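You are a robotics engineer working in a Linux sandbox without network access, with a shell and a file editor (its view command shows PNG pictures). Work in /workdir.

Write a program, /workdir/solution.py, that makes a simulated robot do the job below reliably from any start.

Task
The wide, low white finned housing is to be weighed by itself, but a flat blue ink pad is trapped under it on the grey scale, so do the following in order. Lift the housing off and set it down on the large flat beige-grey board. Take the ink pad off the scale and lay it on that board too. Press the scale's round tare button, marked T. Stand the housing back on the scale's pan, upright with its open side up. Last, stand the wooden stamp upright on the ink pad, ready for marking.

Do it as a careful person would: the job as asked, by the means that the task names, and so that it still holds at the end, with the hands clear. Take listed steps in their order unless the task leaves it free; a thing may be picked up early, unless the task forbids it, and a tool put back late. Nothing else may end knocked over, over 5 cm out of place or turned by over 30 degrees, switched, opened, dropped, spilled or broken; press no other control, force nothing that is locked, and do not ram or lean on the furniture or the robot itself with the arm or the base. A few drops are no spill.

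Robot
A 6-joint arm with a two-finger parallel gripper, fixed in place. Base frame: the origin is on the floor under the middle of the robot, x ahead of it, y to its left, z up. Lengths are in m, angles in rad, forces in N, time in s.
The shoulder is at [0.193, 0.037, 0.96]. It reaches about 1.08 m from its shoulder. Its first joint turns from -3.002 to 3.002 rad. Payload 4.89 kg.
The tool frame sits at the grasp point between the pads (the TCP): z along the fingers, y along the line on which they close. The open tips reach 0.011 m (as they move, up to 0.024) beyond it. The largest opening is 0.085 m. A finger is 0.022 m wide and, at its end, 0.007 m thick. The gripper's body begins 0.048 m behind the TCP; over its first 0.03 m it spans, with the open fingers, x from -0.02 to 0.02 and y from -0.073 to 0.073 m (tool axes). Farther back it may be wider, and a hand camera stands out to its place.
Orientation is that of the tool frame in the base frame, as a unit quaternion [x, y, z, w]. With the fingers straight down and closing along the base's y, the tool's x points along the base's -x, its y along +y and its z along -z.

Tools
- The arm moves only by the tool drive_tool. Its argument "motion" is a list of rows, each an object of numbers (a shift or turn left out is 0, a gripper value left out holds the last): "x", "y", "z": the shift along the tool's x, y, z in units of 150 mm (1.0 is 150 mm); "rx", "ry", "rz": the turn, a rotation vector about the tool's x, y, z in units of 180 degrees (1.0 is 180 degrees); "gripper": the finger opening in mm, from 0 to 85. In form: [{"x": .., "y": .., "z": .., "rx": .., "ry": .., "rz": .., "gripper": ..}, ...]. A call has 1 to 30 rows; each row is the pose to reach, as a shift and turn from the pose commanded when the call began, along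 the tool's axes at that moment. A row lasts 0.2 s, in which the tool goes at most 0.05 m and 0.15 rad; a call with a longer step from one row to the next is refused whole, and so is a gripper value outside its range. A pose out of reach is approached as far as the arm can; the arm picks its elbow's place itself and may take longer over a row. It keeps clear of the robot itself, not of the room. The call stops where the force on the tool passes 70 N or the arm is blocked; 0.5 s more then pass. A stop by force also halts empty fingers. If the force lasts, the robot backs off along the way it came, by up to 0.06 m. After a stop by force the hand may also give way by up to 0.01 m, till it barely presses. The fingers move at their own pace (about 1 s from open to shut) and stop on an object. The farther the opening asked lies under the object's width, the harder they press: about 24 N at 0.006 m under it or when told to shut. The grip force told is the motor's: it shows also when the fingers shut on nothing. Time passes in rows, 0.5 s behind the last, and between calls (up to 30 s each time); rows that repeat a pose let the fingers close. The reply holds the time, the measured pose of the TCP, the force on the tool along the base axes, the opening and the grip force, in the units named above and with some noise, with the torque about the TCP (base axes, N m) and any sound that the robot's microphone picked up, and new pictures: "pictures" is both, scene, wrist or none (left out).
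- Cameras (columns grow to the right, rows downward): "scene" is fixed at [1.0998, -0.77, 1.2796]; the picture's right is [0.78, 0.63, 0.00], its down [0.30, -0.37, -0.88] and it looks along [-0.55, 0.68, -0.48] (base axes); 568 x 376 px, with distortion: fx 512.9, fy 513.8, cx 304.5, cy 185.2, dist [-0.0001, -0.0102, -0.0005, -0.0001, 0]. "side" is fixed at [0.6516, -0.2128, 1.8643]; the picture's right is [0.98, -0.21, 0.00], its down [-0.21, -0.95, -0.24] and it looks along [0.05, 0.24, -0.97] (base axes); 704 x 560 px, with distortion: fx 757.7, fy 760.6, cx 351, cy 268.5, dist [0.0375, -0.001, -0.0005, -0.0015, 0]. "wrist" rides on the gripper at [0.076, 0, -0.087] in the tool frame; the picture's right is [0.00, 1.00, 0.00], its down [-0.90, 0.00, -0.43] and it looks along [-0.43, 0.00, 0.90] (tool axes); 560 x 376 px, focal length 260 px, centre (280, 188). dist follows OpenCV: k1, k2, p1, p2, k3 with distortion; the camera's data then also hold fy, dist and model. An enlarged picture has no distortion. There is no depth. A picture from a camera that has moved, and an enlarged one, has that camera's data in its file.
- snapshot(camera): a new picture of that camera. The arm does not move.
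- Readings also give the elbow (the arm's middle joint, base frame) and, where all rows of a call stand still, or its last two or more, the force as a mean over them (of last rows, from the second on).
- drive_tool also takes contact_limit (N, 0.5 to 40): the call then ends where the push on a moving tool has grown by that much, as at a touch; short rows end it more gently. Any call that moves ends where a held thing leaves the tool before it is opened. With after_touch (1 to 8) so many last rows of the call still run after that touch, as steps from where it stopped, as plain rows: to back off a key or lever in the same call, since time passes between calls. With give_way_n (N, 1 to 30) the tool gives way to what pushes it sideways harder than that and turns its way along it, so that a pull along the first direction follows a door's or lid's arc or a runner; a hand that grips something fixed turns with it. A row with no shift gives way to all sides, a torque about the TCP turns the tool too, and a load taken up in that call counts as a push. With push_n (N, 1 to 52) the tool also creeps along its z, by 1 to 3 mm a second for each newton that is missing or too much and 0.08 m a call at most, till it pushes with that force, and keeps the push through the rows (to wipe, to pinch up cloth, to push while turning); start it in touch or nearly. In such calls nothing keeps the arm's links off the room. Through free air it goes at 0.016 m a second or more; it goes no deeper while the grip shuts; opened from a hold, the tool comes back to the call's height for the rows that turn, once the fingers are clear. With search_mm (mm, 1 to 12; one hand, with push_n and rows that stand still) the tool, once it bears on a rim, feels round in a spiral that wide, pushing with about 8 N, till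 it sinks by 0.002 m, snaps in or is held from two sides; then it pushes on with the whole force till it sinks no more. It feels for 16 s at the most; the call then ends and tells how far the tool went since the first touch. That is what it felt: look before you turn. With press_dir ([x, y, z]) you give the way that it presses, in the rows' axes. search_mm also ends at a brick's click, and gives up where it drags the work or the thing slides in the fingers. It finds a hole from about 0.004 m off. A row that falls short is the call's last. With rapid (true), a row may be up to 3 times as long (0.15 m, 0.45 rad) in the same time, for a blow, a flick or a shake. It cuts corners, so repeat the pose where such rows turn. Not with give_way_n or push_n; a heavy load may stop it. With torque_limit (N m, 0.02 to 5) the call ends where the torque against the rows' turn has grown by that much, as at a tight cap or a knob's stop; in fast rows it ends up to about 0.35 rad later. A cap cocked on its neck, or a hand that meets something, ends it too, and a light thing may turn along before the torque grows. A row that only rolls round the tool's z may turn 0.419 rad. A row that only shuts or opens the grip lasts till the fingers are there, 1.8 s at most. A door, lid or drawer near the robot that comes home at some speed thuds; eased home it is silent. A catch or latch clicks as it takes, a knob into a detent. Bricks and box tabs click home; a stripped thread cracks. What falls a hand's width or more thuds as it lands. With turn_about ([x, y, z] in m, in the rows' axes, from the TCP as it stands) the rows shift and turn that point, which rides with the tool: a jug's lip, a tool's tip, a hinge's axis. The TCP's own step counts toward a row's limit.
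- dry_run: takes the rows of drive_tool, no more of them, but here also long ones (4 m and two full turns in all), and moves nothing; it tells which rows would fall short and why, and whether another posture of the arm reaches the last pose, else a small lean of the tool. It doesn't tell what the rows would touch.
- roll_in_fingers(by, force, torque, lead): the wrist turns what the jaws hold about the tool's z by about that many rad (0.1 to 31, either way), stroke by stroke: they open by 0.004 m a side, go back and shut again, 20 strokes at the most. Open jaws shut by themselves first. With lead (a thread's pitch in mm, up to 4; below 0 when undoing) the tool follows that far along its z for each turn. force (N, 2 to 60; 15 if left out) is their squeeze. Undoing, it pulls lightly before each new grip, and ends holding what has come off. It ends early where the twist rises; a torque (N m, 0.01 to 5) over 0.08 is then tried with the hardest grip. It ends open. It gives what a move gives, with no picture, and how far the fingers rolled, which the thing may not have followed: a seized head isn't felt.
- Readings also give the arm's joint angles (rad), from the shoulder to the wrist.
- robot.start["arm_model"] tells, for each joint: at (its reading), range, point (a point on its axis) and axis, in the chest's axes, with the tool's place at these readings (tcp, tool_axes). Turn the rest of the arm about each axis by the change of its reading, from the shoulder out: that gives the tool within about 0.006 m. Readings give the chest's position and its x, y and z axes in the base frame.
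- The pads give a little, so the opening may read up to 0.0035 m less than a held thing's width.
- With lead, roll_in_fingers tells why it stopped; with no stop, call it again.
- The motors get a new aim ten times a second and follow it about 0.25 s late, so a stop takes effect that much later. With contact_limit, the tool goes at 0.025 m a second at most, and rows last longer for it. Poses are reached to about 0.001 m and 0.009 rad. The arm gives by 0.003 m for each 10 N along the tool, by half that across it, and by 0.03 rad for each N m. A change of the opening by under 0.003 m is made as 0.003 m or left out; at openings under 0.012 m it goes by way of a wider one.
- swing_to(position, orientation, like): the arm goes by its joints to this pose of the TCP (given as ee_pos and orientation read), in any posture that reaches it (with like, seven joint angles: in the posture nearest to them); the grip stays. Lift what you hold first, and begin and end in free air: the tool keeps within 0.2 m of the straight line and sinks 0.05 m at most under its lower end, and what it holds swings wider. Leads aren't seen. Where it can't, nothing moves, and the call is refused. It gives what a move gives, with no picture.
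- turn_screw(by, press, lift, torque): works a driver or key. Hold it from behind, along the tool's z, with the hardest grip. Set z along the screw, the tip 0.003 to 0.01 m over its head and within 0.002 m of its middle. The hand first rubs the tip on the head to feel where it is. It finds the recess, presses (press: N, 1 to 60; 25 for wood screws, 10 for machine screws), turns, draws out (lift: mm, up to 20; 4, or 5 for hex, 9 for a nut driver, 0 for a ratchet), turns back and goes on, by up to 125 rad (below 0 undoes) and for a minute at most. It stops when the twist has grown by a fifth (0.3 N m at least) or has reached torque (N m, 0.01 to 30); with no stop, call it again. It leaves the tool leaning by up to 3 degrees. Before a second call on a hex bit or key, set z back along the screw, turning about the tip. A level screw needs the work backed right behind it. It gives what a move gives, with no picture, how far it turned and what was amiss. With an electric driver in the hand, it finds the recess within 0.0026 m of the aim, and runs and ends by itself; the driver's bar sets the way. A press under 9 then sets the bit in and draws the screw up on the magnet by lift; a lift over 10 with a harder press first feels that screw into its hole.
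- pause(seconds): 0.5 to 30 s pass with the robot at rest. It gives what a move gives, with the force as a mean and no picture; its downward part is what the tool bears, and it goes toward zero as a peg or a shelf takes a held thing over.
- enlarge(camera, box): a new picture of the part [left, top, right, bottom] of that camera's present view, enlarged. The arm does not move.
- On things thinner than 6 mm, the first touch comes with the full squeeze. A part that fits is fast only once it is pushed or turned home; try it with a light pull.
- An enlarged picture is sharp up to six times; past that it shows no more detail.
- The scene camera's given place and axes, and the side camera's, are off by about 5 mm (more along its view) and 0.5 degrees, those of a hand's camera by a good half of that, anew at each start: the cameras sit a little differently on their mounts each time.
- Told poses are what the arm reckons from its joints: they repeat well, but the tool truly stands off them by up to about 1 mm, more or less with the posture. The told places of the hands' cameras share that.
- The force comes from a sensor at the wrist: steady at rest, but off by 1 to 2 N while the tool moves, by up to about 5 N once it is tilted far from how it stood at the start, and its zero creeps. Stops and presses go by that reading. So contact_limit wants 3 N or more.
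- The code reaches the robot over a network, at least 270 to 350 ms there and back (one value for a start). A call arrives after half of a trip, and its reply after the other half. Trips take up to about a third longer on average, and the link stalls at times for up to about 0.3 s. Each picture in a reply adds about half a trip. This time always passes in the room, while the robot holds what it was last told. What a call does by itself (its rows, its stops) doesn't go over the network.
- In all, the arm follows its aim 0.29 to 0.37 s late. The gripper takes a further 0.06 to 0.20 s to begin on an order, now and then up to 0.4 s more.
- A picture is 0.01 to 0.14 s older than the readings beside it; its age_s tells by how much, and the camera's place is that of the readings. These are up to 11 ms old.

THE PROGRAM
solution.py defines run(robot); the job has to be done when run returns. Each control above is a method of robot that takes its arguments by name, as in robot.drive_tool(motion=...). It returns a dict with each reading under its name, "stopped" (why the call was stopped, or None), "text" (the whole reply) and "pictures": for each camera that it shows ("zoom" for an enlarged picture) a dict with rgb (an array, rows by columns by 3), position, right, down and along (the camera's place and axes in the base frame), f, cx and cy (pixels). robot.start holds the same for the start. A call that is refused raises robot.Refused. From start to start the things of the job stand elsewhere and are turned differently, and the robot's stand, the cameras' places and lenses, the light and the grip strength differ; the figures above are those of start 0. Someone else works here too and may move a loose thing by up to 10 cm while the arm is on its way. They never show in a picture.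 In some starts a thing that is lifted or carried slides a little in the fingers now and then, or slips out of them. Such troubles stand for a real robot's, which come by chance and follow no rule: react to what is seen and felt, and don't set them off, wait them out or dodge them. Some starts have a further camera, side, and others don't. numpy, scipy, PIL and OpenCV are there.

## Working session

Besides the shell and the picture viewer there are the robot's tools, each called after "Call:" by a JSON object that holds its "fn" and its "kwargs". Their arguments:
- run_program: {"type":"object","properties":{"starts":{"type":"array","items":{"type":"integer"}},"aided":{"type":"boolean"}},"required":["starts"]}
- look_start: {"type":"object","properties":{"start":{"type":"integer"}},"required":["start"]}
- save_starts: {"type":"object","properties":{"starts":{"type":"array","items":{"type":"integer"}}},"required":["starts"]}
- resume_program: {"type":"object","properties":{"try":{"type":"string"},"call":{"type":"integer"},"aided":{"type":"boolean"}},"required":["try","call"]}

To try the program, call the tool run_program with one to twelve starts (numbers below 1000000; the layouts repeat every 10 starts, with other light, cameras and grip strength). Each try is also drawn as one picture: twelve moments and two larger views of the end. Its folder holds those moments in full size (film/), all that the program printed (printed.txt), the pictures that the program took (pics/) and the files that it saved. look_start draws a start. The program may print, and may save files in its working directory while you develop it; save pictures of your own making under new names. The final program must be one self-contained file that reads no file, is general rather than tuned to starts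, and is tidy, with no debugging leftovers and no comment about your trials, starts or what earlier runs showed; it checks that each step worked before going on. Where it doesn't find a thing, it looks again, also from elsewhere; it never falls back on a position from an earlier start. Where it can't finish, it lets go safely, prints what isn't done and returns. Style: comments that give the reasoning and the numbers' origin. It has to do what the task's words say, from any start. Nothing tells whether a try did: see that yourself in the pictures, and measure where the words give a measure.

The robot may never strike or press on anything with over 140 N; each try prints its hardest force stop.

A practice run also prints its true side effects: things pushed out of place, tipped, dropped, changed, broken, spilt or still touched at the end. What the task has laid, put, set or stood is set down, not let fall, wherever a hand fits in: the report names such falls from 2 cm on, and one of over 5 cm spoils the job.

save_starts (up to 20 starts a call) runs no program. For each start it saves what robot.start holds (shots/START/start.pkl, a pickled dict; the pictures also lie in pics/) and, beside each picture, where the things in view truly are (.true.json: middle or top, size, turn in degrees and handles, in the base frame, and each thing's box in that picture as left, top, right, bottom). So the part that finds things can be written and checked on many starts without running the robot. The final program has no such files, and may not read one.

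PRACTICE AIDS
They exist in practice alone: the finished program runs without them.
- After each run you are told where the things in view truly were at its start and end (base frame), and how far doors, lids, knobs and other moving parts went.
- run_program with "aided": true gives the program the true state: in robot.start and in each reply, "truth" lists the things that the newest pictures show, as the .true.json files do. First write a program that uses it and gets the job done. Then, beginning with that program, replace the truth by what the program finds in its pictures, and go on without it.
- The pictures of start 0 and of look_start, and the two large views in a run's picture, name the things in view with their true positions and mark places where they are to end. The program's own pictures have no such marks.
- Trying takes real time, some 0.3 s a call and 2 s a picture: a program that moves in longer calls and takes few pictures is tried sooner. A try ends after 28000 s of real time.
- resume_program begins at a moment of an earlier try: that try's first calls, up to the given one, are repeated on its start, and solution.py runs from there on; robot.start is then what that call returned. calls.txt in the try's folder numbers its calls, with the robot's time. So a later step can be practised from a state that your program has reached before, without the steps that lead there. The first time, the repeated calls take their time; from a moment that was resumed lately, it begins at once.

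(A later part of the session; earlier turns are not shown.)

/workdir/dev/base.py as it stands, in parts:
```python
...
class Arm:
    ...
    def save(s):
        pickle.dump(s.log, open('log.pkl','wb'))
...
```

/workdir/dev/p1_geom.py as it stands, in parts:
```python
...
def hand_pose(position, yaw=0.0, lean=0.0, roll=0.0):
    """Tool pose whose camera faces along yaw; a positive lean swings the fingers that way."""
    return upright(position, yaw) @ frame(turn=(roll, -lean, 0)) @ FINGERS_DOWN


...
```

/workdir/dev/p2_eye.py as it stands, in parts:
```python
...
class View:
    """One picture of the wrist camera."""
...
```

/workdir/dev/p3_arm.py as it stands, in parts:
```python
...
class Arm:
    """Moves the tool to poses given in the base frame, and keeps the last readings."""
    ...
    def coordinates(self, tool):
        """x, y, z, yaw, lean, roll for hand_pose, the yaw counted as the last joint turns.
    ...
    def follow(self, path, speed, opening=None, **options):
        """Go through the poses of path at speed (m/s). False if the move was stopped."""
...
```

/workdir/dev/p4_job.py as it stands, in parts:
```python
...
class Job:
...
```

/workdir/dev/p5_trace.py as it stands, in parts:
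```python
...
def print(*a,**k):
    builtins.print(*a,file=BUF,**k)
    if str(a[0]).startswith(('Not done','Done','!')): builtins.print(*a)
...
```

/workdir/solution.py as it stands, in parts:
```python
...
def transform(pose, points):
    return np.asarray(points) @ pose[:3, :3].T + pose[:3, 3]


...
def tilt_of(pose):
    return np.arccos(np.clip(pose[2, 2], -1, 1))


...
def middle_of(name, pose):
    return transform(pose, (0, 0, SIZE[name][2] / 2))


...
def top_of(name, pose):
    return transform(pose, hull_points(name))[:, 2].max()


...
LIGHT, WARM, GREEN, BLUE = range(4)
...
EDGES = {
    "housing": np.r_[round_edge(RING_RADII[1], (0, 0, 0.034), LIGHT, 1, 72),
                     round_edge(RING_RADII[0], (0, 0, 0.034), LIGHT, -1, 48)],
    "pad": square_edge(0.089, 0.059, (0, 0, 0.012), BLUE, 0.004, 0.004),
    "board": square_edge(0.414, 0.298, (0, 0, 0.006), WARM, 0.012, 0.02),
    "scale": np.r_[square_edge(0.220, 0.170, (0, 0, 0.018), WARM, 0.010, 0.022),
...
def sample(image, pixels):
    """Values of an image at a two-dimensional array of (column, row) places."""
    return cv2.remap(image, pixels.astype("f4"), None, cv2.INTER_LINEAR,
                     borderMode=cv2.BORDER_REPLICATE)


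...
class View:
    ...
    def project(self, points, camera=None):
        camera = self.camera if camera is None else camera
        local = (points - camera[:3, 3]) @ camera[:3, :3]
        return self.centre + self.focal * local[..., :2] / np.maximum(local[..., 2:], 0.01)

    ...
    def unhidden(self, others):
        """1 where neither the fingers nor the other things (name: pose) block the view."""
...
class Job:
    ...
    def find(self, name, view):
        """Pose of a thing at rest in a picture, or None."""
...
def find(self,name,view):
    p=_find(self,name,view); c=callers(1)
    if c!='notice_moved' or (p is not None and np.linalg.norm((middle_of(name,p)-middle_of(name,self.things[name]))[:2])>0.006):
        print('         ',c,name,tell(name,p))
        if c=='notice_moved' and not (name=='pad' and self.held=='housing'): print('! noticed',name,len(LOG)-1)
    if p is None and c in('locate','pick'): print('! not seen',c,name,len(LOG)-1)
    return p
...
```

```bash
cd /workdir && cat runs/006_start20/trace.txt | cut -c1-200
```

```text
   2.9 travel<look_at<survey        [0.677, -0.001, 1.241, 0.002, -0.002, 0.002] Fz -0.7 op 0.0851  
       picture 0 look_at<survey<prepare
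          survey housing [0.75, -0.112, 0.806] yaw -0 tilt 0.0 err [2.0, -2.0, -1.2] true tilt 0
          survey scale [0.731, -0.111, 0.772] yaw 0 tilt 0.0 err [1.5, -0.5, 3.1] true tilt 0
   8.2 travel<look_at<prepare       [0.752, -0.0, 0.948, 1.396, -0.457, -0.001] Fz -0.9 op 0.0851  
       picture 1 look_at<prepare
  13.8 travel<look_at<prepare       [0.678, -0.102, 0.996, -0.95, -0.427, 0.002] Fz 0.9 op 0.0851  
  17.6 travel<look_at<prepare       [0.627, -0.172, 1.031, -2.603, -0.4, 0.002] Fz -1.7 op 0.0851  
       picture 2 look_at<prepare
  20.6 travel<look_at<prepare       [0.738, -0.087, 0.999, -1.902, 0.199, -0.004] Fz 0.0 op 0.0851  
       picture 3 look_at<prepare
  24.9 travel<look_at<prepare       [0.751, -0.118, 0.998, -0.299, 0.004, -0.001] Fz 0.1 op 0.0851  
       picture 4 look_at<prepare
  28.2 travel<look_at<survey        [0.677, -0.001, 1.241, 0.004, 0.006, 0.002] Fz -0.2 op 0.0851  
       picture 5 look_at<survey<prepare
          survey housing [0.748, -0.109, 0.807] yaw -0 tilt 0.0 err [-0.1, 0.8, 0.0] true tilt 0
          survey board [0.65, 0.208, 0.762] yaw 7 tilt 0.0 err [0.8, 1.0, -1.3] true tilt 0
          survey stamp not seen
  31.9 travel<look_at<survey        [0.806, -0.152, 1.145, -0.004, 0.251, 0.005] Fz -1.2 op 0.0851  
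       picture 6 look_at<survey<prepare
          survey stamp [0.987, -0.244, 0.796] yaw -31 tilt 0.0 err [0.7, 0.9, -1.3] true tilt 0
  35.9 travel<look_at<locate        [0.649, 0.208, 1.113, -0.006, 0.008, -0.002] Fz -0.1 op 0.0851  
       picture 7 look_at<locate
          locate board [0.651, 0.208, 0.762] yaw 7 tilt 0.0 err [1.6, 1.3, -1.3] true tilt 0
  39.5 travel<look_at<locate        [0.776, -0.111, 0.995, -0.006, 0.0, -0.002] Fz 0.3 op 0.0851  
       picture 8 look_at<locate
          locate housing [0.748, -0.109, 0.806] yaw -0 tilt 0.0 err [0.2, 1.2, -1.3] true tilt 0
  42.2 travel<pick                  [0.748, -0.181, 0.882, 0.004, -0.004, -0.004] Fz -0.4 op 0.0464  
       picture 9 pick
          pick housing [0.748, -0.108, 0.806] yaw -0 tilt 0.0 err [0.2, 1.6, -1.3] true tilt 0
  44.8 pick                         [0.748, -0.181, 0.873, -0.006, -0.004, 0.004] Fz 0.4 op 0.0464  
  48.3 feel<pick                    [0.748, -0.181, 0.822, 0.004, 0.006, -0.004] Fz 0.3 op 0.0464  
  50.4 grip<pick                    [0.748, -0.181, 0.821, 0.006, 0.004, -0.008] Fz 0.6 op 0.0185  
  51.7 carry<put                    [0.748, -0.181, 0.842, 0.006, 0.004, -0.006] Fz -3.0 op 0.0185  
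       picture 10 carry<put
          held housing [0.749, -0.109, 0.828] yaw 0 tilt 2.3 err [1.1, 1.5, -1.8] true tilt 2 change 2.8 mm 2.5 deg
  54.5 carry<put                    [0.715, -0.121, 0.842, 0.024, 0.006, 0.002] Fz -2.6 op 0.0185  
       picture 11 carry<put
          held housing [0.714, -0.05, 0.829] yaw 1 tilt 2.0 err [1.2, 1.4, -0.8] true tilt 3 change 3.7 mm 1.8 deg
  57.2 carry<put                    [0.681, -0.062, 0.84, 0.048, 0.006, -0.01] Fz -3.3 op 0.0185  
       picture 12 carry<put
          held housing [0.679, 0.01, 0.826] yaw 3 tilt 2.0 err [0.6, 1.7, -1.6] true tilt 2 change 0.8 mm 0.9 deg
  60.0 carry<put                    [0.644, 0.003, 0.821, 0.074, -0.005, -0.014] Fz -2.8 op 0.0185  
       picture 13 carry<put
          held housing [0.64, 0.074, 0.807] yaw 4 tilt 2.0 err [0.6, 1.1, -1.7] true tilt 2 change 0.8 mm 1.2 deg
  63.0 carry<put                    [0.607, 0.069, 0.817, 0.102, -0.011, -0.017] Fz -3.3 op 0.0185  
       picture 14 carry<put
          held housing [0.6, 0.14, 0.803] yaw 6 tilt 1.6 err [0.4, 1.7, -1.2] true tilt 2 change 0.8 mm 1.3 deg
  65.9 carry<put                    [0.574, 0.128, 0.816, 0.122, -0.008, -0.032] Fz -2.8 op 0.0185  
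       picture 15 carry<put
          held housing [0.566, 0.199, 0.801] yaw 7 tilt 1.2 err [0.7, 1.0, -1.3] true tilt 1 change 0.8 mm 1.3 deg
  68.9 feel<set_down<put            [0.574, 0.128, 0.798, 0.122, -0.008, -0.032] Fz -2.0 op 0.0185  stopped in row 7: the force on the tool changed by as much as was aske
  70.6 grip<let_go<set_down         [0.574, 0.128, 0.798, 0.122, -0.008, -0.032] Fz 0.3 op 0.046  
  72.4 let_go<set_down<put          [0.575, 0.13, 0.858, 0.122, -0.008, -0.032] Fz -0.6 op 0.046  
  74.2 travel<look_at<locate        [0.594, 0.202, 0.97, 0.122, -0.004, -0.008] Fz -0.4 op 0.0851  
      TRUE housing (array([0.566, 0.197, 0.783]), -83.0, 0)
       picture 16 look_at<locate
          locate housing [0.566, 0.198, 0.782] yaw 7 tilt 0.0 err [-0.2, 0.8, -1.3] true tilt 0
  76.7 travel<look_at<locate        [0.65, 0.207, 1.115, 0.122, -0.002, 0.002] Fz -0.8 op 0.0851  
       picture 17 look_at<locate
          locate board [0.651, 0.208, 0.762] yaw 7 tilt 0.0 err [1.7, 1.5, -1.3] true tilt 0
  78.5 travel<look_at<locate        [0.65, 0.208, 1.116, 0.122, 0.0, 0.002] Fz -0.3 op 0.0851  
       picture 18 look_at<locate
          locate board [0.651, 0.208, 0.762] yaw 7 tilt 0.0 err [1.6, 1.4, -1.3] true tilt 0
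  83.0 travel<look_at<locate        [0.782, -0.105, 0.94, 0.122, 0.0, 0.004] Fz 0.0 op 0.0851  
       picture 19 look_at<locate
          locate pad [0.748, -0.109, 0.783] yaw 90 tilt 0.0 err [0.2, 1.2, -1.3] true tilt 0
  88.5 travel<pick                  [0.748, -0.11, 0.855, 1.576, -0.001, -0.004] Fz 0.2 op 0.0851  
       picture 20 pick
          pick pad [0.748, -0.109, 0.783] yaw 90 tilt 0.0 err [0.1, 0.5, -1.3] true tilt 0
  90.5 pick                         [0.748, -0.109, 0.846, 1.576, -0.004, -0.004] Fz 0.1 op 0.0851  
  94.0 feel<pick                    [0.748, -0.109, 0.795, 1.568, 0.004, 0.007] Fz 0.1 op 0.0851  
  95.8 grip<pick                    [0.747, -0.109, 0.795, 1.571, 0.004, 0.007] Fz 0.1 op 0.07  
  97.2 carry<put                    [0.748, -0.109, 0.814, 1.568, 0.004, 0.007] Fz -1.0 op 0.07  
       picture 21 carry<put
          held pad [0.747, -0.11, 0.803] yaw 90 tilt 0.0 err [0.2, 0.3, -0.8] true tilt 0 change 1.8 mm 0.2 deg
  99.9 carry<put                    [0.745, -0.046, 0.815, 1.496, -0.0, 0.006] Fz -0.8 op 0.07  
       picture 22 carry<put
          held pad [0.745, -0.047, 0.803] yaw 86 tilt 0.0 err [-0.5, 0.3, -1.1] true tilt 0 change 1.8 mm 0.3 deg
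 102.8 carry<put                    [0.743, 0.024, 0.816, 1.402, 0.005, 0.006] Fz -0.6 op 0.07  
       picture 23 carry<put
          held pad [0.742, 0.023, 0.804] yaw 81 tilt 0.4 err [-0.8, 0.5, -0.3] true tilt 0 change 1.8 mm 0.3 deg
 105.8 carry<put                    [0.739, 0.093, 0.802, 1.317, 0.01, 0.01] Fz -0.6 op 0.07  
       picture 24 carry<put
          held pad [0.739, 0.093, 0.791] yaw 76 tilt 0.6 err [-0.1, 0.8, -0.1] true tilt 1 change 1.8 mm 0.3 deg
 108.6 carry<put                    [0.737, 0.163, 0.803, 1.228, -0.004, 0.005] Fz 0.2 op 0.0581  stopped in row 6: the held thing left the tool; the commanded pose is 
! 108.6 carry<put  stopped in row 6: the held thing left the tool; the commanded pose is 
 110.0 grip<put                     [0.737, 0.163, 0.803, 1.228, -0.005, 0.006] Fz 0.3 op 0.0  
 112.6 grip<let_go<put              [0.737, 0.163, 0.803, 1.228, -0.005, 0.006] Fz 0.2 op 0.0851  
 114.3 let_go<put                   [0.737, 0.163, 0.863, 1.227, -0.004, 0.005] Fz -0.6 op 0.0851  
 116.0 travel<look_at<locate        [0.749, 0.194, 0.949, 1.228, -0.003, 0.002] Fz 0.0 op 0.0851  
      TRUE pad (array([0.738, 0.138, 0.772]), -108.0, 0)
       picture 25 look_at<locate
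          locate pad [0.737, 0.14, 0.779] yaw 72 tilt 12.4 err [-0.7, 1.8, 6.7] true tilt 0 BIG
 118.7 travel<look_at<locate        [0.65, 0.207, 1.115, 1.228, -0.001, -0.002] Fz -0.1 op 0.0851  
       picture 26 look_at<locate
          locate board [0.651, 0.209, 0.762] yaw 7 tilt 0.0 err [1.6, 2.0, -1.3] true tilt 0
 121.8 travel<pick                  [0.754, 0.14, 0.85, 1.245, -0.058, 0.207] Fz 1.1 op 0.0851  
       picture 27 pick
          pick pad [0.738, 0.139, 0.771] yaw 72 tilt 0.0 err [-0.2, 0.6, -1.3] true tilt 0
 123.7 pick                         [0.738, 0.139, 0.834, 1.27, -0.0, 0.003] Fz -0.3 op 0.0851  
 127.3 feel<pick                    [0.738, 0.139, 0.783, 1.263, -0.0, 0.003] Fz 0.0 op 0.0851  
 129.7 grip<pick                    [0.738, 0.138, 0.783, 1.264, -0.0, 0.003] Fz 0.1 op 0.07  
 131.1 carry<put                    [0.738, 0.138, 0.803, 1.263, -0.0, 0.003] Fz -1.2 op 0.07  
       picture 28 carry<put
          held pad [0.738, 0.139, 0.79] yaw 73 tilt 0.0 err [-0.3, 0.8, -0.5] true tilt 0 change 1.3 mm 0.3 deg
 134.0 carry<put                    [0.736, 0.2, 0.803, 1.195, -0.001, -0.004] Fz -0.7 op 0.07  
       picture 29 carry<put
          held pad [0.736, 0.2, 0.791] yaw 69 tilt 0.4 err [-0.5, 1.1, -0.7] true tilt 0 change 1.4 mm 0.3 deg
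 136.2 carry<put                    [0.735, 0.219, 0.803, 1.168, -0.006, 0.006] Fz -0.8 op 0.07  
       picture 30 carry<put
          held pad [0.735, 0.22, 0.791] yaw 67 tilt 0.0 err [-1.0, 0.5, -0.3] true tilt 0 change 1.4 mm 0.3 deg
 139.5 feel<set_down<put            [0.736, 0.219, 0.783, 1.167, -0.002, 0.001] Fz 1.9 op 0.07  stopped in row 8: the force on the tool changed by as much as was aske
 141.1 grip<let_go<set_down         [0.735, 0.219, 0.783, 1.167, -0.002, 0.001] Fz 0.0 op 0.0847  
 142.8 let_go<set_down<put          [0.735, 0.219, 0.843, 1.167, -0.002, 0.001] Fz -0.8 op 0.0847  
 144.4 travel<look_at<locate        [0.749, 0.249, 0.929, 1.167, -0.003, 0.002] Fz -0.3 op 0.0851  
      TRUE pad (array([0.736, 0.219, 0.772]), -113.0, 0)
       picture 31 look_at<locate
          locate pad [0.736, 0.22, 0.771] yaw 67 tilt 0.0 err [0.0, 1.2, -1.3] true tilt 0
 147.1 travel<look_at<locate        [0.651, 0.207, 1.115, 1.165, 0.003, -0.002] Fz -0.6 op 0.0847  
       picture 32 look_at<locate
          locate board [0.651, 0.209, 0.762] yaw 7 tilt 0.0 err [1.8, 1.9, -1.3] true tilt 0
 150.4 travel<look_at<locate        [0.74, -0.086, 0.973, 1.167, 0.004, 0.002] Fz -0.3 op 0.0847  
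       picture 33 look_at<locate<tare
          locate scale [0.73, -0.109, 0.768] yaw 0 tilt 0.0 err [-0.2, 1.3, -1.3] true tilt 0
 152.9 travel<tare                  [0.644, -0.164, 0.844, 0.786, 0.001, 0.002] Fz 0.0 op 0.0  
 154.3 grip<tare                    [0.644, -0.164, 0.843, 0.786, -0.004, 0.002] Fz 0.1 op 0.0  
 158.0 feel<tare                    [0.644, -0.163, 0.803, 0.786, -0.001, 0.003] Fz 2.4 op 0.0 click stopped in row 13: the force on the tool changed by as much as was ask
 159.8 tare                         [0.644, -0.164, 0.862, 0.777, 0.004, -0.006] Fz -0.6 op 0.0  
 161.7 travel<look_at<locate        [0.748, -0.091, 0.974, 0.778, -0.002, 0.005] Fz -0.4 op 0.0851  
       picture 34 look_at<locate
          locate scale [0.73, -0.109, 0.768] yaw 0 tilt 0.0 err [0.0, 0.8, -1.3] true tilt 0
 165.0 travel<look_at<locate        [0.586, 0.216, 0.968, 0.777, -0.003, -0.001] Fz 0.2 op 0.0851  
       picture 35 look_at<locate
          locate housing [0.566, 0.198, 0.782] yaw 7 tilt 0.0 err [-0.4, 0.9, -1.3] true tilt 0
 167.5 travel<pick                  [0.623, 0.153, 0.858, 0.907, 0.001, -0.003] Fz -0.2 op 0.0464  
       picture 36 pick
          pick housing [0.566, 0.198, 0.782] yaw 7 tilt 0.0 err [-0.4, 1.0, -1.3] true tilt 0
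 169.8 pick                         [0.623, 0.153, 0.849, 0.907, 0.002, -0.005] Fz 0.1 op 0.0464  
 173.4 feel<pick                    [0.623, 0.154, 0.798, 0.907, -0.005, 0.003] Fz -0.2 op 0.0464  
 175.6 grip<pick                    [0.623, 0.153, 0.798, 0.9, 0.002, -0.001] Fz 0.2 op 0.0176  
 177.1 carry<put                    [0.623, 0.153, 0.818, 0.902, -0.0, 0.004] Fz -3.0 op 0.0176  
       picture 37 carry<put
          held housing [0.566, 0.196, 0.805] yaw 7 tilt 3.2 err [0.4, 1.3, -2.0] true tilt 3 change 3.0 mm 3.0 deg
 179.9 carry<put                    [0.656, 0.093, 0.819, 0.883, 0.001, -0.007] Fz -3.1 op 0.0176  
       picture 38 carry<put
          held housing [0.601, 0.138, 0.805] yaw 5 tilt 2.5 err [0.0, 2.0, -2.1] true tilt 2 change 0.0 mm 0.1 deg
 182.8 carry<put                    [0.694, 0.027, 0.823, 0.851, -0.001, -0.017] Fz -3.2 op 0.0167  
       picture 39 carry<put
          held housing [0.639, 0.072, 0.807] yaw 4 tilt 2.1 err [0.4, 1.9, -1.1] true tilt 2 change 1.6 mm 0.9 deg
 185.7 carry<put                    [0.732, -0.039, 0.831, 0.836, -0.001, -0.026] Fz -3.7 op 0.0167  
       picture 40 carry<put
          held housing [0.678, 0.007, 0.815] yaw 3 tilt 1.7 err [0.2, 1.8, -1.5] true tilt 1 change 1.6 mm 0.9 deg
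 188.6 carry<put                    [0.769, -0.106, 0.831, 0.815, -0.002, -0.036] Fz -3.5 op 0.0167  
       picture 41 carry<put
          held housing [0.717, -0.059, 0.814] yaw 1 tilt 1.1 err [-0.3, 1.0, -1.8] true tilt 1 change 1.5 mm 0.9 deg
 191.3 carry<put                    [0.799, -0.158, 0.831, 0.784, 0.006, -0.054] Fz -2.9 op 0.0167  
       picture 42 carry<put
          held housing [0.748, -0.11, 0.813] yaw -0 tilt 0.2 err [0.5, 1.8, -1.1] true tilt 1 change 1.5 mm 0.9 deg
 194.8 feel<set_down<put            [0.799, -0.159, 0.811, 0.784, 0.007, -0.051] Fz -2.2 op 0.0167  stopped in row 8: the force on the tool changed by as much as was aske
 196.8 grip<let_go<set_down         [0.799, -0.158, 0.811, 0.784, 0.005, -0.052] Fz -0.5 op 0.046  
 198.6 let_go<set_down<put          [0.796, -0.156, 0.87, 0.784, 0.005, -0.052] Fz -0.7 op 0.046  
 200.4 travel<look_at<locate        [0.768, -0.09, 0.981, 0.786, -0.002, -0.004] Fz -0.2 op 0.0847  
      TRUE housing (array([ 0.748, -0.112,  0.795]), -86.0, 0)
       picture 43 look_at<locate
          locate housing [0.748, -0.111, 0.794] yaw -0 tilt 0.0 err [-0.3, 1.3, -1.3] true tilt 0
 202.1 travel<look_at<locate        [0.749, -0.092, 0.975, 0.786, -0.001, -0.002] Fz -0.7 op 0.0847  
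       picture 44 look_at<locate
          locate scale [0.73, -0.109, 0.767] yaw 0 tilt 0.0 err [-0.1, 0.9, -2.1] true tilt 0
 205.6 travel<look_at<locate        [0.76, 0.244, 0.93, 0.786, -0.0, 0.004] Fz -0.1 op 0.0847  
       picture 45 look_at<locate
          locate pad [0.736, 0.22, 0.771] yaw 67 tilt 0.0 err [-0.1, 0.8, -1.3] true tilt 0
 209.7 travel<look_at<locate        [0.959, -0.177, 0.94, 1.961, -0.259, 0.001] Fz -1.3 op 0.0847  
       picture 46 look_at<locate
          locate stamp [0.986, -0.244, 0.796] yaw -31 tilt 0.0 err [-0.2, 1.2, -1.3] true tilt 0
 217.0 travel<pick                  [0.975, -0.232, 0.878, 2.331, -0.262, 0.001] Fz -1.5 op 0.0548  
       picture 47 pick
          pick stamp [0.986, -0.244, 0.796] yaw 149 tilt 0.0 err [0.1, 0.6, -1.3] true tilt 0
 221.0 pick                         [0.978, -0.235, 0.869, 2.337, -0.262, -0.0] Fz -1.5 op 0.0548  
 224.6 feel<pick                    [0.986, -0.244, 0.819, 2.337, -0.262, -0.0] Fz -1.2 op 0.0548  
 226.8 grip<pick                    [0.986, -0.244, 0.82, 2.337, -0.262, -0.0] Fz -0.9 op 0.0268  
 228.2 carry<put                    [0.986, -0.245, 0.84, 2.337, -0.261, -0.002] Fz -2.0 op 0.0268  
       picture 48 carry<put
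          held stamp [0.987, -0.244, 0.816] yaw 148 tilt 0.4 err [0.5, 1.0, -1.0] true tilt 0 change 0.7 mm 1.1 deg
 231.5 carry<put                    [0.959, -0.194, 0.839, 2.183, -0.263, -0.003] Fz -1.6 op 0.0268  
       picture 49 carry<put
          held stamp [0.96, -0.194, 0.815] yaw 140 tilt 1.1 err [1.3, 0.9, -0.9] true tilt 0 change 0.8 mm 1.3 deg
 234.7 carry<put                    [0.93, -0.14, 0.839, 2.011, -0.265, 0.005] Fz -1.2 op 0.0268  
       picture 50 carry<put
          held stamp [0.93, -0.139, 0.815] yaw 130 tilt 1.5 err [0.2, 0.5, -1.5] true tilt 0 change 0.8 mm 1.3 deg
 238.1 carry<put                    [0.899, -0.084, 0.84, 1.847, -0.26, -0.005] Fz -1.4 op 0.0268  
       picture 51 carry<put
          held stamp [0.9, -0.084, 0.816] yaw 121 tilt 0.8 err [0.1, 1.2, -0.9] true tilt 1 change 0.8 mm 1.1 deg
 241.5 carry<put                    [0.87, -0.029, 0.841, 1.674, -0.262, -0.004] Fz -0.9 op 0.0268  
       picture 52 carry<put
          held stamp [0.87, -0.029, 0.817] yaw 111 tilt 1.1 err [0.1, 0.2, -1.0] true tilt 0 change 0.9 mm 1.3 deg
 245.0 carry<put                    [0.84, 0.027, 0.84, 1.509, -0.26, 0.002] Fz -1.0 op 0.0268  
       picture 53 carry<put
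          held stamp [0.84, 0.027, 0.817] yaw 102 tilt 1.2 err [-0.6, 1.2, -0.8] true tilt 0 change 1.1 mm 1.4 deg
 248.5 carry<put                    [0.81, 0.081, 0.845, 1.338, -0.26, -0.002] Fz -0.6 op 0.0268  
       picture 54 carry<put
          held stamp [0.81, 0.081, 0.822] yaw 92 tilt 1.1 err [-0.7, 0.4, -0.2] true tilt 0 change 1.2 mm 1.6 deg
 252.0 carry<put                    [0.781, 0.137, 0.846, 1.161, -0.265, -0.001] Fz 0.0 op 0.0255  
       picture 55 carry<put
          held stamp not seen 
! held stamp 55 None
 254.4 grip<put                     [0.781, 0.137, 0.846, 1.161, -0.264, 0.0] Fz 0.6 op 0.0255  
 255.9 feel<set_down<put            [0.781, 0.137, 0.846, 1.163, -0.265, -0.001] Fz 0.3 op 0.0255  stopped in row 3: the force on the tool changed by as much as was aske
 257.9 grip<let_go<set_down         [0.781, 0.137, 0.846, 1.161, -0.266, -0.0] Fz 0.1 op 0.0557  
 259.7 let_go<set_down<put          [0.787, 0.152, 0.904, 1.161, -0.263, -0.002] Fz -0.4 op 0.0557  
 261.4 travel<look_at<locate        [0.795, 0.167, 0.98, 1.16, 0.001, 0.004] Fz -0.3 op 0.0851  
       picture 56 look_at<locate
          locate stamp [0.774, 0.12, 0.802] yaw -113 tilt 0.0 err [-0.2, 0.2, -1.3] true tilt 0
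 264.0 travel<look_at<locate        [0.75, 0.25, 0.928, 1.16, -0.001, -0.004] Fz -0.1 op 0.0851  
       picture 57 look_at<locate
          locate pad [0.736, 0.22, 0.771] yaw 67 tilt 0.0 err [-0.2, 0.9, -1.3] true tilt 0
 274.9 travel<pick                  [0.774, 0.12, 0.886, 1.16, 0.003, 0.001] Fz 0.2 op 0.0552  
       picture 58 pick
          pick stamp [0.774, 0.12, 0.802] yaw -114 tilt 0.0 err [-0.3, 0.4, -1.3] true tilt 0
 280.6 pick                         [0.774, 0.121, 0.876, 1.16, -0.001, -0.002] Fz 0.4 op 0.0552  
 284.1 feel<pick                    [0.774, 0.12, 0.826, 1.153, -0.003, 0.002] Fz 0.4 op 0.0552  
 286.3 grip<pick                    [0.773, 0.121, 0.826, 1.153, -0.003, 0.002] Fz 0.4 op 0.0255  
 287.7 carry<put                    [0.774, 0.12, 0.846, 1.153, -0.003, 0.002] Fz -0.5 op 0.0255  
       picture 59 carry<put
          held stamp [0.773, 0.121, 0.822] yaw -114 tilt 0.3 err [0.3, 0.6, -1.5] true tilt 0 change 0.9 mm 0.9 deg
 291.7 carry<put                    [0.749, 0.184, 0.858, 1.162, -0.003, 0.002] Fz -0.4 op 0.0255  
       picture 60 carry<put
          held stamp [0.749, 0.185, 0.833] yaw -113 tilt 0.9 err [-0.1, 0.6, -1.6] true tilt 0 change 0.9 mm 1.0 deg
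 295.0 carry<put                    [0.736, 0.22, 0.858, 1.169, 0.001, 0.004] Fz -0.2 op 0.0255  
       picture 61 carry<put
          held stamp [0.736, 0.22, 0.833] yaw -113 tilt 0.5 err [-0.4, 0.7, -1.5] true tilt 0 change 0.9 mm 0.7 deg
 298.6 feel<set_down<put            [0.736, 0.22, 0.838, 1.169, 0.001, 0.004] Fz 1.1 op 0.0255  stopped in row 8: the force on the tool changed by as much as was aske
 300.6 grip<let_go<set_down         [0.736, 0.22, 0.838, 1.169, 0.001, 0.004] Fz 0.1 op 0.0548  
 302.4 let_go<set_down<put          [0.736, 0.22, 0.898, 1.169, 0.001, 0.004] Fz -0.3 op 0.0552  
 304.0 travel<look_at<locate        [0.75, 0.25, 0.972, 1.169, -0.002, 0.004] Fz 0.1 op 0.0851  
      TRUE stamp (array([0.736, 0.219, 0.815]), -113.0, 0)
       picture 62 look_at<locate
          locate stamp [0.735, 0.22, 0.814] yaw -113 tilt 0.0 err [-0.6, 0.8, -1.3] true tilt 0
 306.5 travel<look_at<locate        [0.75, 0.25, 0.929, 1.172, 0.004, -0.005] Fz 0.2 op 0.0851  
       picture 63 look_at<locate
          locate pad [0.736, 0.22, 0.771] yaw 67 tilt 0.0 err [-0.1, 0.7, -0.9] true tilt 0
 309.8 travel<look_at<locate        [0.758, -0.086, 0.982, 1.172, -0.002, 0.001] Fz 0.2 op 0.0851  
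       picture 64 look_at<locate<review
          locate housing [0.748, -0.111, 0.793] yaw -0 tilt 0.0 err [-0.2, 1.5, -2.1] true tilt 0
 311.5 travel<look_at<locate        [0.74, -0.086, 0.973, 1.169, -0.001, -0.002] Fz 0.3 op 0.0851  
       picture 65 look_at<locate<review
          locate scale [0.73, -0.109, 0.767] yaw 0 tilt 0.0 err [-0.1, 1.2, -2.2] true tilt 0
 315.0 travel<look_at<locate        [0.652, 0.208, 1.116, 1.172, -0.006, -0.001] Fz -0.6 op 0.0851  
       picture 66 look_at<locate<review
          locate board [0.651, 0.209, 0.762] yaw 7 tilt 0.0 err [1.7, 1.9, -1.3] true tilt 0
 317.7 travel<look_at<locate        [0.75, 0.251, 0.972, 1.172, 0.004, 0.002] Fz 0.3 op 0.0851  
       picture 67 look_at<locate<review
          locate stamp [0.735, 0.22, 0.814] yaw -112 tilt 0.0 err [-0.5, 0.9, -0.9] true tilt 0
 320.1 travel<look_at<locate        [0.749, 0.25, 0.929, 1.172, 0.004, 0.002] Fz -0.3 op 0.0851  
       picture 68 look_at<locate<review
          locate pad [0.736, 0.22, 0.772] yaw 67 tilt 0.0 err [0.1, 0.9, -0.4] true tilt 0
Done: the housing is on the tared scale, and the stamp stands on the pad on the board.
! time 320.1 pictures 69 cpu 46 table 0.7587
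```

```bash
cd /workdir && cat dev/data.py | head -50; cat dev/mont.py; cat > dev/lib.py <<'E'
import pickle, numpy as np, sys, glob
src=''.join(open('/workdir/dev/'+f).read() for f in ('p1_geom.py','p2_eye.py','p3_arm.py','p4_job.py'))
exec(compile(src,'sol','exec'))
from PIL import Image
NAMES={'housing':'wide downlight housing','pad':'ink pad','stamp':'rubber stamp','board':'grey work board','scale':'kitchen scale pan'}
class E0: pass
def load(run): return pickle.load(open('/workdir/runs/%s/log.pkl'%run,'rb'))
def view_of(e):
    eye=E0(); eye.mount=e['mount']; eye.mount_error=e['mount_error']; eye.gains=e['gains']
    return View(e['picture'],eye,e['opening'])
def job_of(e):
    j=Job.__new__(Job); j.things=dict(e['things']); j.table=e['table']; j.held=e['held']; j.in_hand=e['in_hand']; return j
def truth(e,n):
    for o in e['truth'] or []:
        if o['name']==NAMES[n]: return o
def montage(ims,path,cols=2,scale=1.0):
    ims=[cv2.resize(np.asarray(i,np.uint8),None,fx=scale,fy=scale,interpolation=cv2.INTER_CUBIC) for i in ims]
    while len(ims)%cols: ims.append(0*ims[0])
    Image.fromarray(np.vstack([np.hstack(ims[i:i+cols]) for i in range(0,len(ims),cols)])).save(path)
E
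cat > dev/t1.py <<'E'
from lib import *
a=load('006_start20'); b=load('006_start21')
montage([a[54]['picture']['rgb'],a[55]['picture']['rgb'],b[43]['picture']['rgb'],b[45]['picture']['rgb'],a[25]['picture']['rgb'],a[27]['picture']['rgb']],'/tmp/m.png')
print(truth(a[54],'stamp'),truth(a[55],'stamp'))
E
python3 dev/t1.py
```

```text
import pickle, glob, sys, os, cv2, numpy as np, importlib.util
sys.path.insert(0,'/workdir/dev')
from mont import mont
NAMES={'housing':'wide downlight housing','pad':'ink pad','stamp':'rubber stamp','board':'grey work board','scale':'kitchen scale pan'}
def module(*parts):
    src=''.join(open('/workdir/dev/'+p).read() for p in parts)
    open('/workdir/dev/_m.py','w').write(src)
    sp=importlib.util.spec_from_file_location('m','/workdir/dev/_m.py'); m=importlib.util.module_from_spec(sp); sp.loader.exec_module(m); return m
def truths(m,r):
    out={}
    T={o['name']:o for o in r.get('truth',[])}
    for n,k in NAMES.items():
        o=T.get(k)
        if o is None: continue
        if n=='scale': out[n]=(m.upright(np.array(o['top'])-m.SEAT['scale'],0.0),0)
        else: out[n]=(m.upright(np.array(o['centre'])-(0,0,m.SIZE[n][2]/2),np.radians(o['yaw'])),o['tilt'])
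    return out
import re
HELD={'housing':0.018,'pad':0.070,'stamp':0.026}; APP={'housing':0.046,'pad':0.085,'stamp':0.056}
def load(m,f):
    """entries of a log, with opening, and the told mount"""
    L=pickle.load(open(f,'rb')); s=int(re.search(r'start(\d+)',f).group(1))
    r=pickle.load(open(f'/workdir/shots/{s}/start.pkl','rb'))
    mount=np.linalg.inv(m.frame(r['ee_pos'],m.Rotation.from_quat(r['orientation']).as_rotvec()))@m.camera_pose(r['pictures']['wrist'])
    last=None
    for e in L:
        if e['tag']=='pick': last=e['asked'][0]; e['opening']=APP[last]
        elif e['tag']=='put': e['opening']=HELD[last]; e['held']=last
        else: e['opening']=0.085
    return L,mount
from types import SimpleNamespace as NS
GAINS=[np.ones(3,'f4')]
def view(m,e,mount,err=np.eye(4)): return m.View(e['pictures']['wrist'],NS(mount=mount,mount_error=err,gains=GAINS[0]),e['opening'])
def calibrated(m,f):
    L,M=load(m,f); C=[r for r in L if r['tag']=='calib']; T=truths(m,C[0])
    views=[view(m,r,M) for r in C]; masks=[v.unhidden({'housing':T['housing'][0]}) for v in views]
    pose=m.fit_edges('scale',T['scale'][0],T['scale'][0],np.array((0.02,0.02,0.02,0.002,0.002,0.1)+(0.004,)*3+(0.006,)*3),views,masks).pose; err=np.linalg.inv(views[0].told)@views[0].camera
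    ring=m.transform(T['housing'][0],m.circle(0.071,0.034))
    w=np.median(np.concatenate([m.sample(v.rgb,v.project(ring)[None])[0] for v in views]),axis=0); GAINS[0]=GAINS[0]*(w.mean()/w).astype('f4')
    state={}
    for e in L:
        state.update(truths(m,e)); e['state']=dict(state)
    return L,M,err,pose[2,3]
def yawerr(m,name,a,b):
    per={'housing':1e-9,'pad':np.pi,'board':np.pi,'scale':2*np.pi,'stamp':np.pi}[name]
    return np.degrees((m.yaw_of(a)-m.yaw_of(b)+per/2)%per-per/2)
import cv2, numpy as np, sys
def mont(ims, cols, w=None, labels=None):
    if w: ims=[cv2.resize(i,(w,int(i.shape[0]*w/i.shape[1])),interpolation=cv2.INTER_AREA if w<i.shape[1] else cv2.INTER_CUBIC) for i in ims]
    H=max(i.shape[0] for i in ims); W=max(i.shape[1] for i in ims)
    rows=(len(ims)+cols-1)//cols
    out=np.zeros((rows*H,cols*W,3),np.uint8)
    for k,i in enumerate(ims):
        r,c=divmod(k,cols); out[r*H:r*H+i.shape[0],c*W:c*W+i.shape[1]]=i
        if labels: cv2.putText(out,str(labels[k]),(c*W+4,r*H+16),0,0.5,(0,255,255),1)
    return out
if __name__=='__main__':
    o,cols,w=sys.argv[1],int(sys.argv[2]),int(sys.argv[3])
    fs=sys.argv[4:]
    cv2.imwrite(o,mont([cv2.imread(f) for f in fs],cols,w,[f.replace('/pics/','/')[-28:] for f in fs]))
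{'name': 'rubber stamp', 'centre': [0.811, 0.081, 0.822], 'size': [0.06, 0.028, 0.074], 'yaw': -89.0, 'tilt': 0, 'foot_top_z': [0.785, 0.859]} {'name': 'rubber stamp', 'centre': [0.774, 0.12, 0.803], 'size': [0.06, 0.028, 0.074], 'yaw': -113.0, 'tilt': 0, 'foot_top_z': [0.766, 0.84]}
```

View /tmp/m.png

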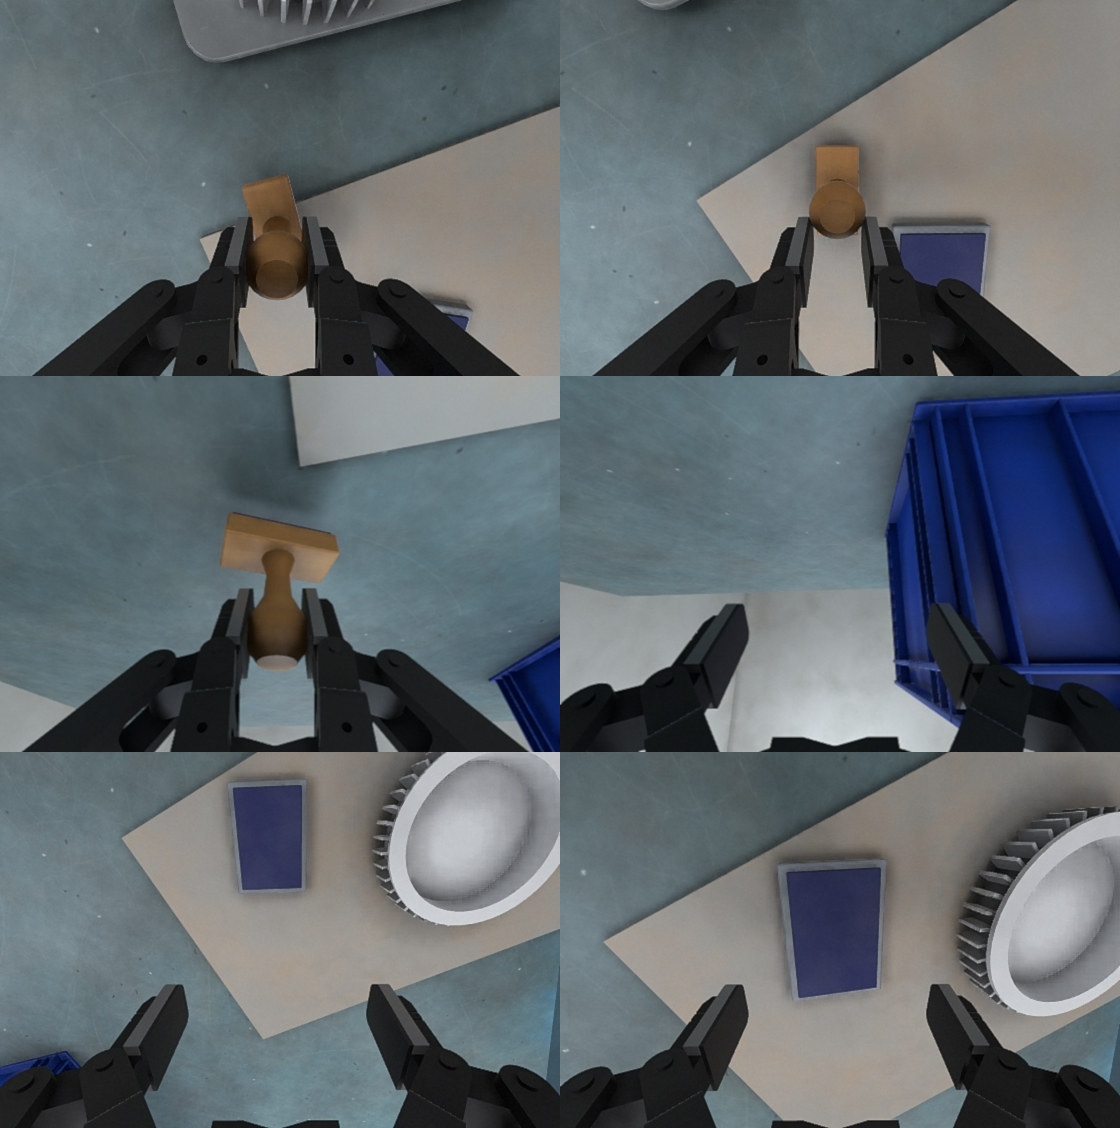

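```bash
cd /workdir && tail -8 runs/006_start21/calls.txt | cut -c1-1500; cat runs/006_start21/printed.txt | tail -30 | cut -c1-600
```

```text
117 201.5 s drive_tool
118 203.3 s drive_tool
119 204.9 s drive_tool
120 205.2 s snapshot
121 208.2 s drive_tool
122 208.5 s snapshot
123 211.7 s drive_tool
124 213.8 s drive_tool
! noticed pad 43
! not seen locate pad 45
Not done (row 1 steps farther than a row can; nothing moved): stand the stamp on the ink pad; check the result
! time 213.8 pictures 46 cpu 20 table 0.7590
```

```bash
cd /workdir && cp solution.py dev/last_dev.py && cat dev/p1_geom.py dev/p2_eye.py dev/p3_arm.py > solution.py && cat >> solution.py <<'E'

def run(robot):
    arm=Arm(robot)
    def show(t): print(t, np.round(arm.coordinates(arm.pose),3), repr(arm.reading['stopped']), '|', arm.reading['text'][:500].replace('\n',' / '))
    print(arm.follow([hand_pose((0.8,-0.1,1.05))],0.2)); show('a')
    try:
        print(arm.follow([hand_pose((1.2,-0.1,1.05)),hand_pose((0.8,0.1,1.05))],0.2)); show('b')
    except robot.Refused as e: show('refused '+str(e))
    print(arm.follow([hand_pose((0.8,-0.1,1.05))],0.2)); show('c')
    print({k:v for k,v in arm.reading.items() if k not in('truth','text','pictures')})
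E
```

```text
(no output)
```

Call:
{"fn": "run_program", "kwargs": {"starts": [21], "aided": true}}

```text
start 21: the program ran to its end; ended at 8 s after 4 calls; force stops 0; side effects: none; picture: runs/007_start21/film.png
truly, at the start (base frame, m): wide downlight housing middle [0.698, -0.11, 0.807], turned -90.0 degrees; grey work board middle [0.693, 0.166, 0.763], turned -176.0 degrees; kitchen scale tare button middle [0.594, -0.165, 0.779], slid to -0.0 (shut 0.0, open 0.002); kitchen scale pan top [0.698, -0.11, 0.778], turned -90.0 degrees; rubber stamp middle [1.053, -0.084, 0.797], turned 73.0 degrees; kitchen scale middle [0.68, -0.11, 0.769], turned -90.0 degrees
truly, at the end (base frame, m): wide downlight housing middle [0.698, -0.11, 0.807], turned -90.0 degrees; grey work board middle [0.693, 0.166, 0.763], turned -176.0 degrees; kitchen scale tare button middle [0.594, -0.165, 0.779], slid to -0.0 (shut 0.0, open 0.002); kitchen scale pan top [0.698, -0.11, 0.778], turned -90.0 degrees; rubber stamp middle [1.053, -0.084, 0.797], turned 73.0 degrees; kitchen scale middle [0.68, -0.11, 0.769], turned -90.0 degrees
truly, parts that move: kitchen scale tare button slides from 0 (shut) to 2 (open) mm: -0 at the start, -0 to -0 on the way, -0 at the end
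True
a [ 0.8   -0.1    1.05   0.     0.    -0.002] None | time: 3.6 / ee_pos: [0.7998, -0.0995, 1.0499] / orientation: [0.0, 1.0, -0.001, 0.0] / ft_force: [-0.3, -0.3, 0.3] / moment: [0.03, -0.06, 0.03] / opening: 0.0853 / grasp_force: 0.0 / joint angles: [-0.314, 0.607, 0.0, 1.007, 1.614, 1.573, -0.314] / elbow: [0.293, -0.0681, 1.3089] / joints allow a turn about the tool's z of: [3.316, -2.618] / chest position: [0.0002, 0.0001, 0.96] / chest axes: [[1.0, 0.0001, 0.0], [-0.0001, 1.0, 0.0], [0.0, 0.0, 1.0]]
refused row 1 steps farther than a row can; nothing moved [ 0.912 -0.1    1.05   0.     0.006 -0.002] None | time: 5.4 / ee_pos: [0.9125, -0.0998, 1.05] / orientation: [0.0, 1.0, -0.001, 0.003] / ft_force: [-0.2, -0.1, 0.0] / moment: [0.01, -0.03, 0.0] / opening: 0.0853 / grasp_force: 0.0 / joint angles: [-0.274, 1.138, 0.0, 0.031, 1.175, 1.571, -0.272] / elbow: [0.4329, -0.097, 1.138] / out of reach, approached as far as the arm can: row 3 (row 3: joint 3 at its end (1 is at the shoulder); short by 0.004 m and 0.0 rad) / joints allow a turn about the tool's z of: [3.316, -2.793] / chest position: [0.0002, 0.0001, 0.96] / che
True
c [ 0.8   -0.1    1.05  -0.     0.     0.002] None | time: 7.5 / ee_pos: [0.7996, -0.1001, 1.0501] / orientation: [0.0, 1.0, 0.001, 0.0] / ft_force: [0.4, -0.3, 0.0] / moment: [0.05, 0.05, 0.0] / opening: 0.0853 / grasp_force: 0.1 / joint angles: [-0.316, 0.607, 0.0, 1.005, 1.613, 1.569, -0.316] / elbow: [0.293, -0.069, 1.3089] / joints allow a turn about the tool's z of: [3.316, -2.618] / chest position: [0.0001, 0.0001, 0.96] / chest axes: [[1.0, 0.0, 0.0], [0.0, 1.0, 0.0], [0.0, 0.0, 1.0]]
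{'stopped': None, 'time': 7.5, 'ee_pos': [0.7996, -0.1001, 1.0501], 'orientation': [0.0, 1.0, 0.001, 0.0], 'ft_force': [0.4, -0.3, 0.0], 'moment': [0.05, 0.05, 0.0], 'opening': 0.0853, 'grasp_force': 0.1, 'joint angles': [-0.316, 0.607, 0.0, 1.005, 1.613, 1.569, -0.316], 'elbow': [0.293, -0.069, 1.3089], "joints allow a turn about the tool's z of": [3.316, -2.618], 'chest position': [0.0001, 0.0001, 0.96], 'chest axes': [[1.0, 0.0, 0.0], [0.0, 1.0, 0.0], [0.0, 0.0, 1.0]]}
```

```bash
cd /workdir && cp dev/last_dev.py solution.py && cat > dev/t2.py <<'E'
from lib import *
for run in ('006_start20','006_start21'):
    L=load(run)
    for i,e in enumerate(L):
        if 'pad' not in e['things'] or e['held']=='pad': continue
        j=job_of(e); v=view_of(e); p=j.find('pad',v)
        if p is None: continue
        m=v.unhidden({k:q for k,q in j.things.items() if k!='pad' and top_of(k,q)>top_of('pad',p)+0.003})
        out=[]
        for off in (-0.005,0.003):
            px=v.project(transform(p,EDGES['pad'][:,:3]+off*EDGES['pad'][:,3:6]))[None]
            h=sample(v.hues,px)[sample(m,px)>0.5]; b=h[:,BLUE]-h[:,GREEN]
            out.append(np.round(np.percentile(b,(5,15,50,85,95)),2).tolist())
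        print(run,i,e['tag'],np.round(middle_of('pad',p),3),round(np.degrees(tilt_of(p))),out)
E
python3 dev/t2.py
```

```text
006_start20 7 look_at<locate [1.097 0.348 0.777] 29 [[0.59, 0.68, 0.79, 1.3, 1.43], [0.17, 0.19, 0.5, 1.33, 1.47]]
006_start20 16 look_at<locate [ 0.748 -0.099  0.783] 22 [[0.51, 0.54, 0.59, 0.66, 0.7], [0.06, 0.06, 0.07, 0.09, 0.13]]
006_start20 17 look_at<locate [ 0.749 -0.11   0.783] 0 [[0.55, 0.58, 0.62, 0.65, 0.68], [0.06, 0.06, 0.08, 0.11, 0.12]]
006_start20 18 look_at<locate [ 0.749 -0.11   0.783] 0 [[0.56, 0.57, 0.62, 0.66, 0.68], [0.04, 0.04, 0.08, 0.13, 0.15]]
006_start20 19 look_at<locate [ 0.748 -0.109  0.783] 0 [[0.57, 0.59, 0.65, 0.68, 0.7], [0.04, 0.05, 0.05, 0.06, 0.06]]
006_start20 20 pick [ 0.748 -0.109  0.783] 0 [[0.57, 0.59, 0.65, 0.68, 0.7], [0.03, 0.04, 0.05, 0.05, 0.06]]
006_start20 25 look_at<locate [0.737 0.14  0.779] 12 [[0.57, 0.58, 0.64, 0.68, 0.71], [-0.05, -0.0, 0.04, 0.05, 0.06]]
006_start20 26 look_at<locate [0.737 0.139 0.771] 0 [[0.56, 0.58, 0.64, 0.67, 0.7], [0.04, 0.04, 0.06, 0.08, 0.09]]
006_start20 27 pick [0.738 0.139 0.771] 0 [[0.57, 0.58, 0.65, 0.68, 0.7], [-0.0, 0.0, 0.04, 0.06, 0.06]]
006_start20 31 look_at<locate [0.736 0.22  0.771] 0 [[0.57, 0.59, 0.65, 0.68, 0.69], [0.01, 0.02, 0.04, 0.05, 0.06]]
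006_start20 32 look_at<locate [0.736 0.22  0.771] 0 [[0.55, 0.57, 0.63, 0.66, 0.69], [-0.01, 0.0, 0.04, 0.08, 0.08]]
006_start20 35 look_at<locate [0.734 0.22  0.771] 0 [[0.56, 0.58, 0.64, 0.67, 0.69], [0.03, 0.03, 0.05, 0.06, 0.09]]
006_start20 43 look_at<locate [0.735 0.219 0.771] 0 [[0.57, 0.59, 0.61, 0.65, 0.68], [-0.05, -0.03, -0.02, 0.1, 0.11]]
006_start20 45 look_at<locate [0.736 0.22  0.771] 0 [[0.57, 0.58, 0.64, 0.68, 0.7], [0.01, 0.02, 0.04, 0.05, 0.05]]
006_start20 56 look_at<locate [0.736 0.219 0.771] 0 [[0.56, 0.59, 0.65, 0.67, 0.7], [-0.0, 0.01, 0.04, 0.06, 0.06]]
006_start20 57 look_at<locate [0.736 0.22  0.771] 0 [[0.57, 0.59, 0.64, 0.67, 0.69], [0.02, 0.03, 0.04, 0.05, 0.06]]
006_start20 61 carry<put [0.736 0.22  0.771] 0 [[0.52, 0.55, 0.62, 0.67, 0.7], [0.02, 0.03, 0.04, 0.05, 0.06]]
006_start20 62 look_at<locate [0.736 0.22  0.772] 0 [[0.53, 0.54, 0.59, 0.64, 0.66], [0.0, 0.01, 0.04, 0.05, 0.05]]
006_start20 63 look_at<locate [0.736 0.22  0.771] 0 [[0.54, 0.56, 0.61, 0.65, 0.67], [0.01, 0.02, 0.04, 0.05, 0.05]]
006_start20 66 look_at<locate<review [0.735 0.22  0.775] 0 [[0.5, 0.53, 0.6, 0.64, 0.68], [-0.04, -0.04, 0.04, 0.07, 0.08]]
006_start20 67 look_at<locate<review [0.736 0.22  0.772] 0 [[0.54, 0.56, 0.61, 0.65, 0.69], [0.01, 0.02, 0.04, 0.05, 0.05]]
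006_start20 68 look_at<locate<review [0.736 0.22  0.772] 0 [[0.53, 0.55, 0.6, 0.66, 0.68], [-0.0, 0.0, 0.04, 0.05, 0.05]]
006_start21 14 look_at<locate [ 0.699 -0.109  0.783] 0 [[0.57, 0.58, 0.64, 0.67, 0.7], [0.03, 0.03, 0.06, 0.08, 0.09]]
006_start21 15 look_at<locate [ 0.7   -0.112  0.783] 0 [[0.55, 0.57, 0.61, 0.65, 0.66], [0.01, 0.01, 0.05, 0.15, 0.16]]
006_start21 16 look_at<locate [ 0.7   -0.112  0.783] 0 [[0.54, 0.57, 0.61, 0.65, 0.67], [0.0, 0.01, 0.06, 0.19, 0.2]]
006_start21 17 look_at<locate [ 0.698 -0.111  0.783] 0 [[0.57, 0.59, 0.63, 0.68, 0.69], [0.04, 0.04, 0.05, 0.05, 0.05]]
006_start21 18 pick [ 0.698 -0.11   0.783] 0 [[0.57, 0.58, 0.65, 0.67, 0.7], [0.01, 0.02, 0.04, 0.05, 0.05]]
006_start21 25 look_at<locate [0.777 0.169 0.771] 0 [[0.57, 0.58, 0.64, 0.67, 0.68], [0.01, 0.02, 0.04, 0.04, 0.05]]
006_start21 26 look_at<locate [0.777 0.169 0.771] 0 [[0.55, 0.56, 0.61, 0.64, 0.69], [0.01, 0.02, 0.04, 0.07, 0.07]]
006_start21 27 look_at<locate<tare [0.776 0.17  0.771] 0 [[0.32, 0.34, 0.61, 0.66, 0.69], [-0.07, -0.05, 0.02, 0.33, 0.35]]
006_start21 29 look_at<locate [0.774 0.17  0.771] 0 [[0.56, 0.58, 0.64, 0.67, 0.68], [0.03, 0.04, 0.04, 0.05, 0.05]]
006_start21 38 look_at<locate [0.777 0.17  0.771] 0 [[0.57, 0.58, 0.64, 0.67, 0.69], [0.01, 0.02, 0.04, 0.04, 0.05]]
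006_start21 43 carry<put [1.134 0.243 0.784] 17 [[0.6, 0.83, 1.0, 1.26, 1.32], [0.32, 0.44, 0.98, 1.35, 1.39]]
```

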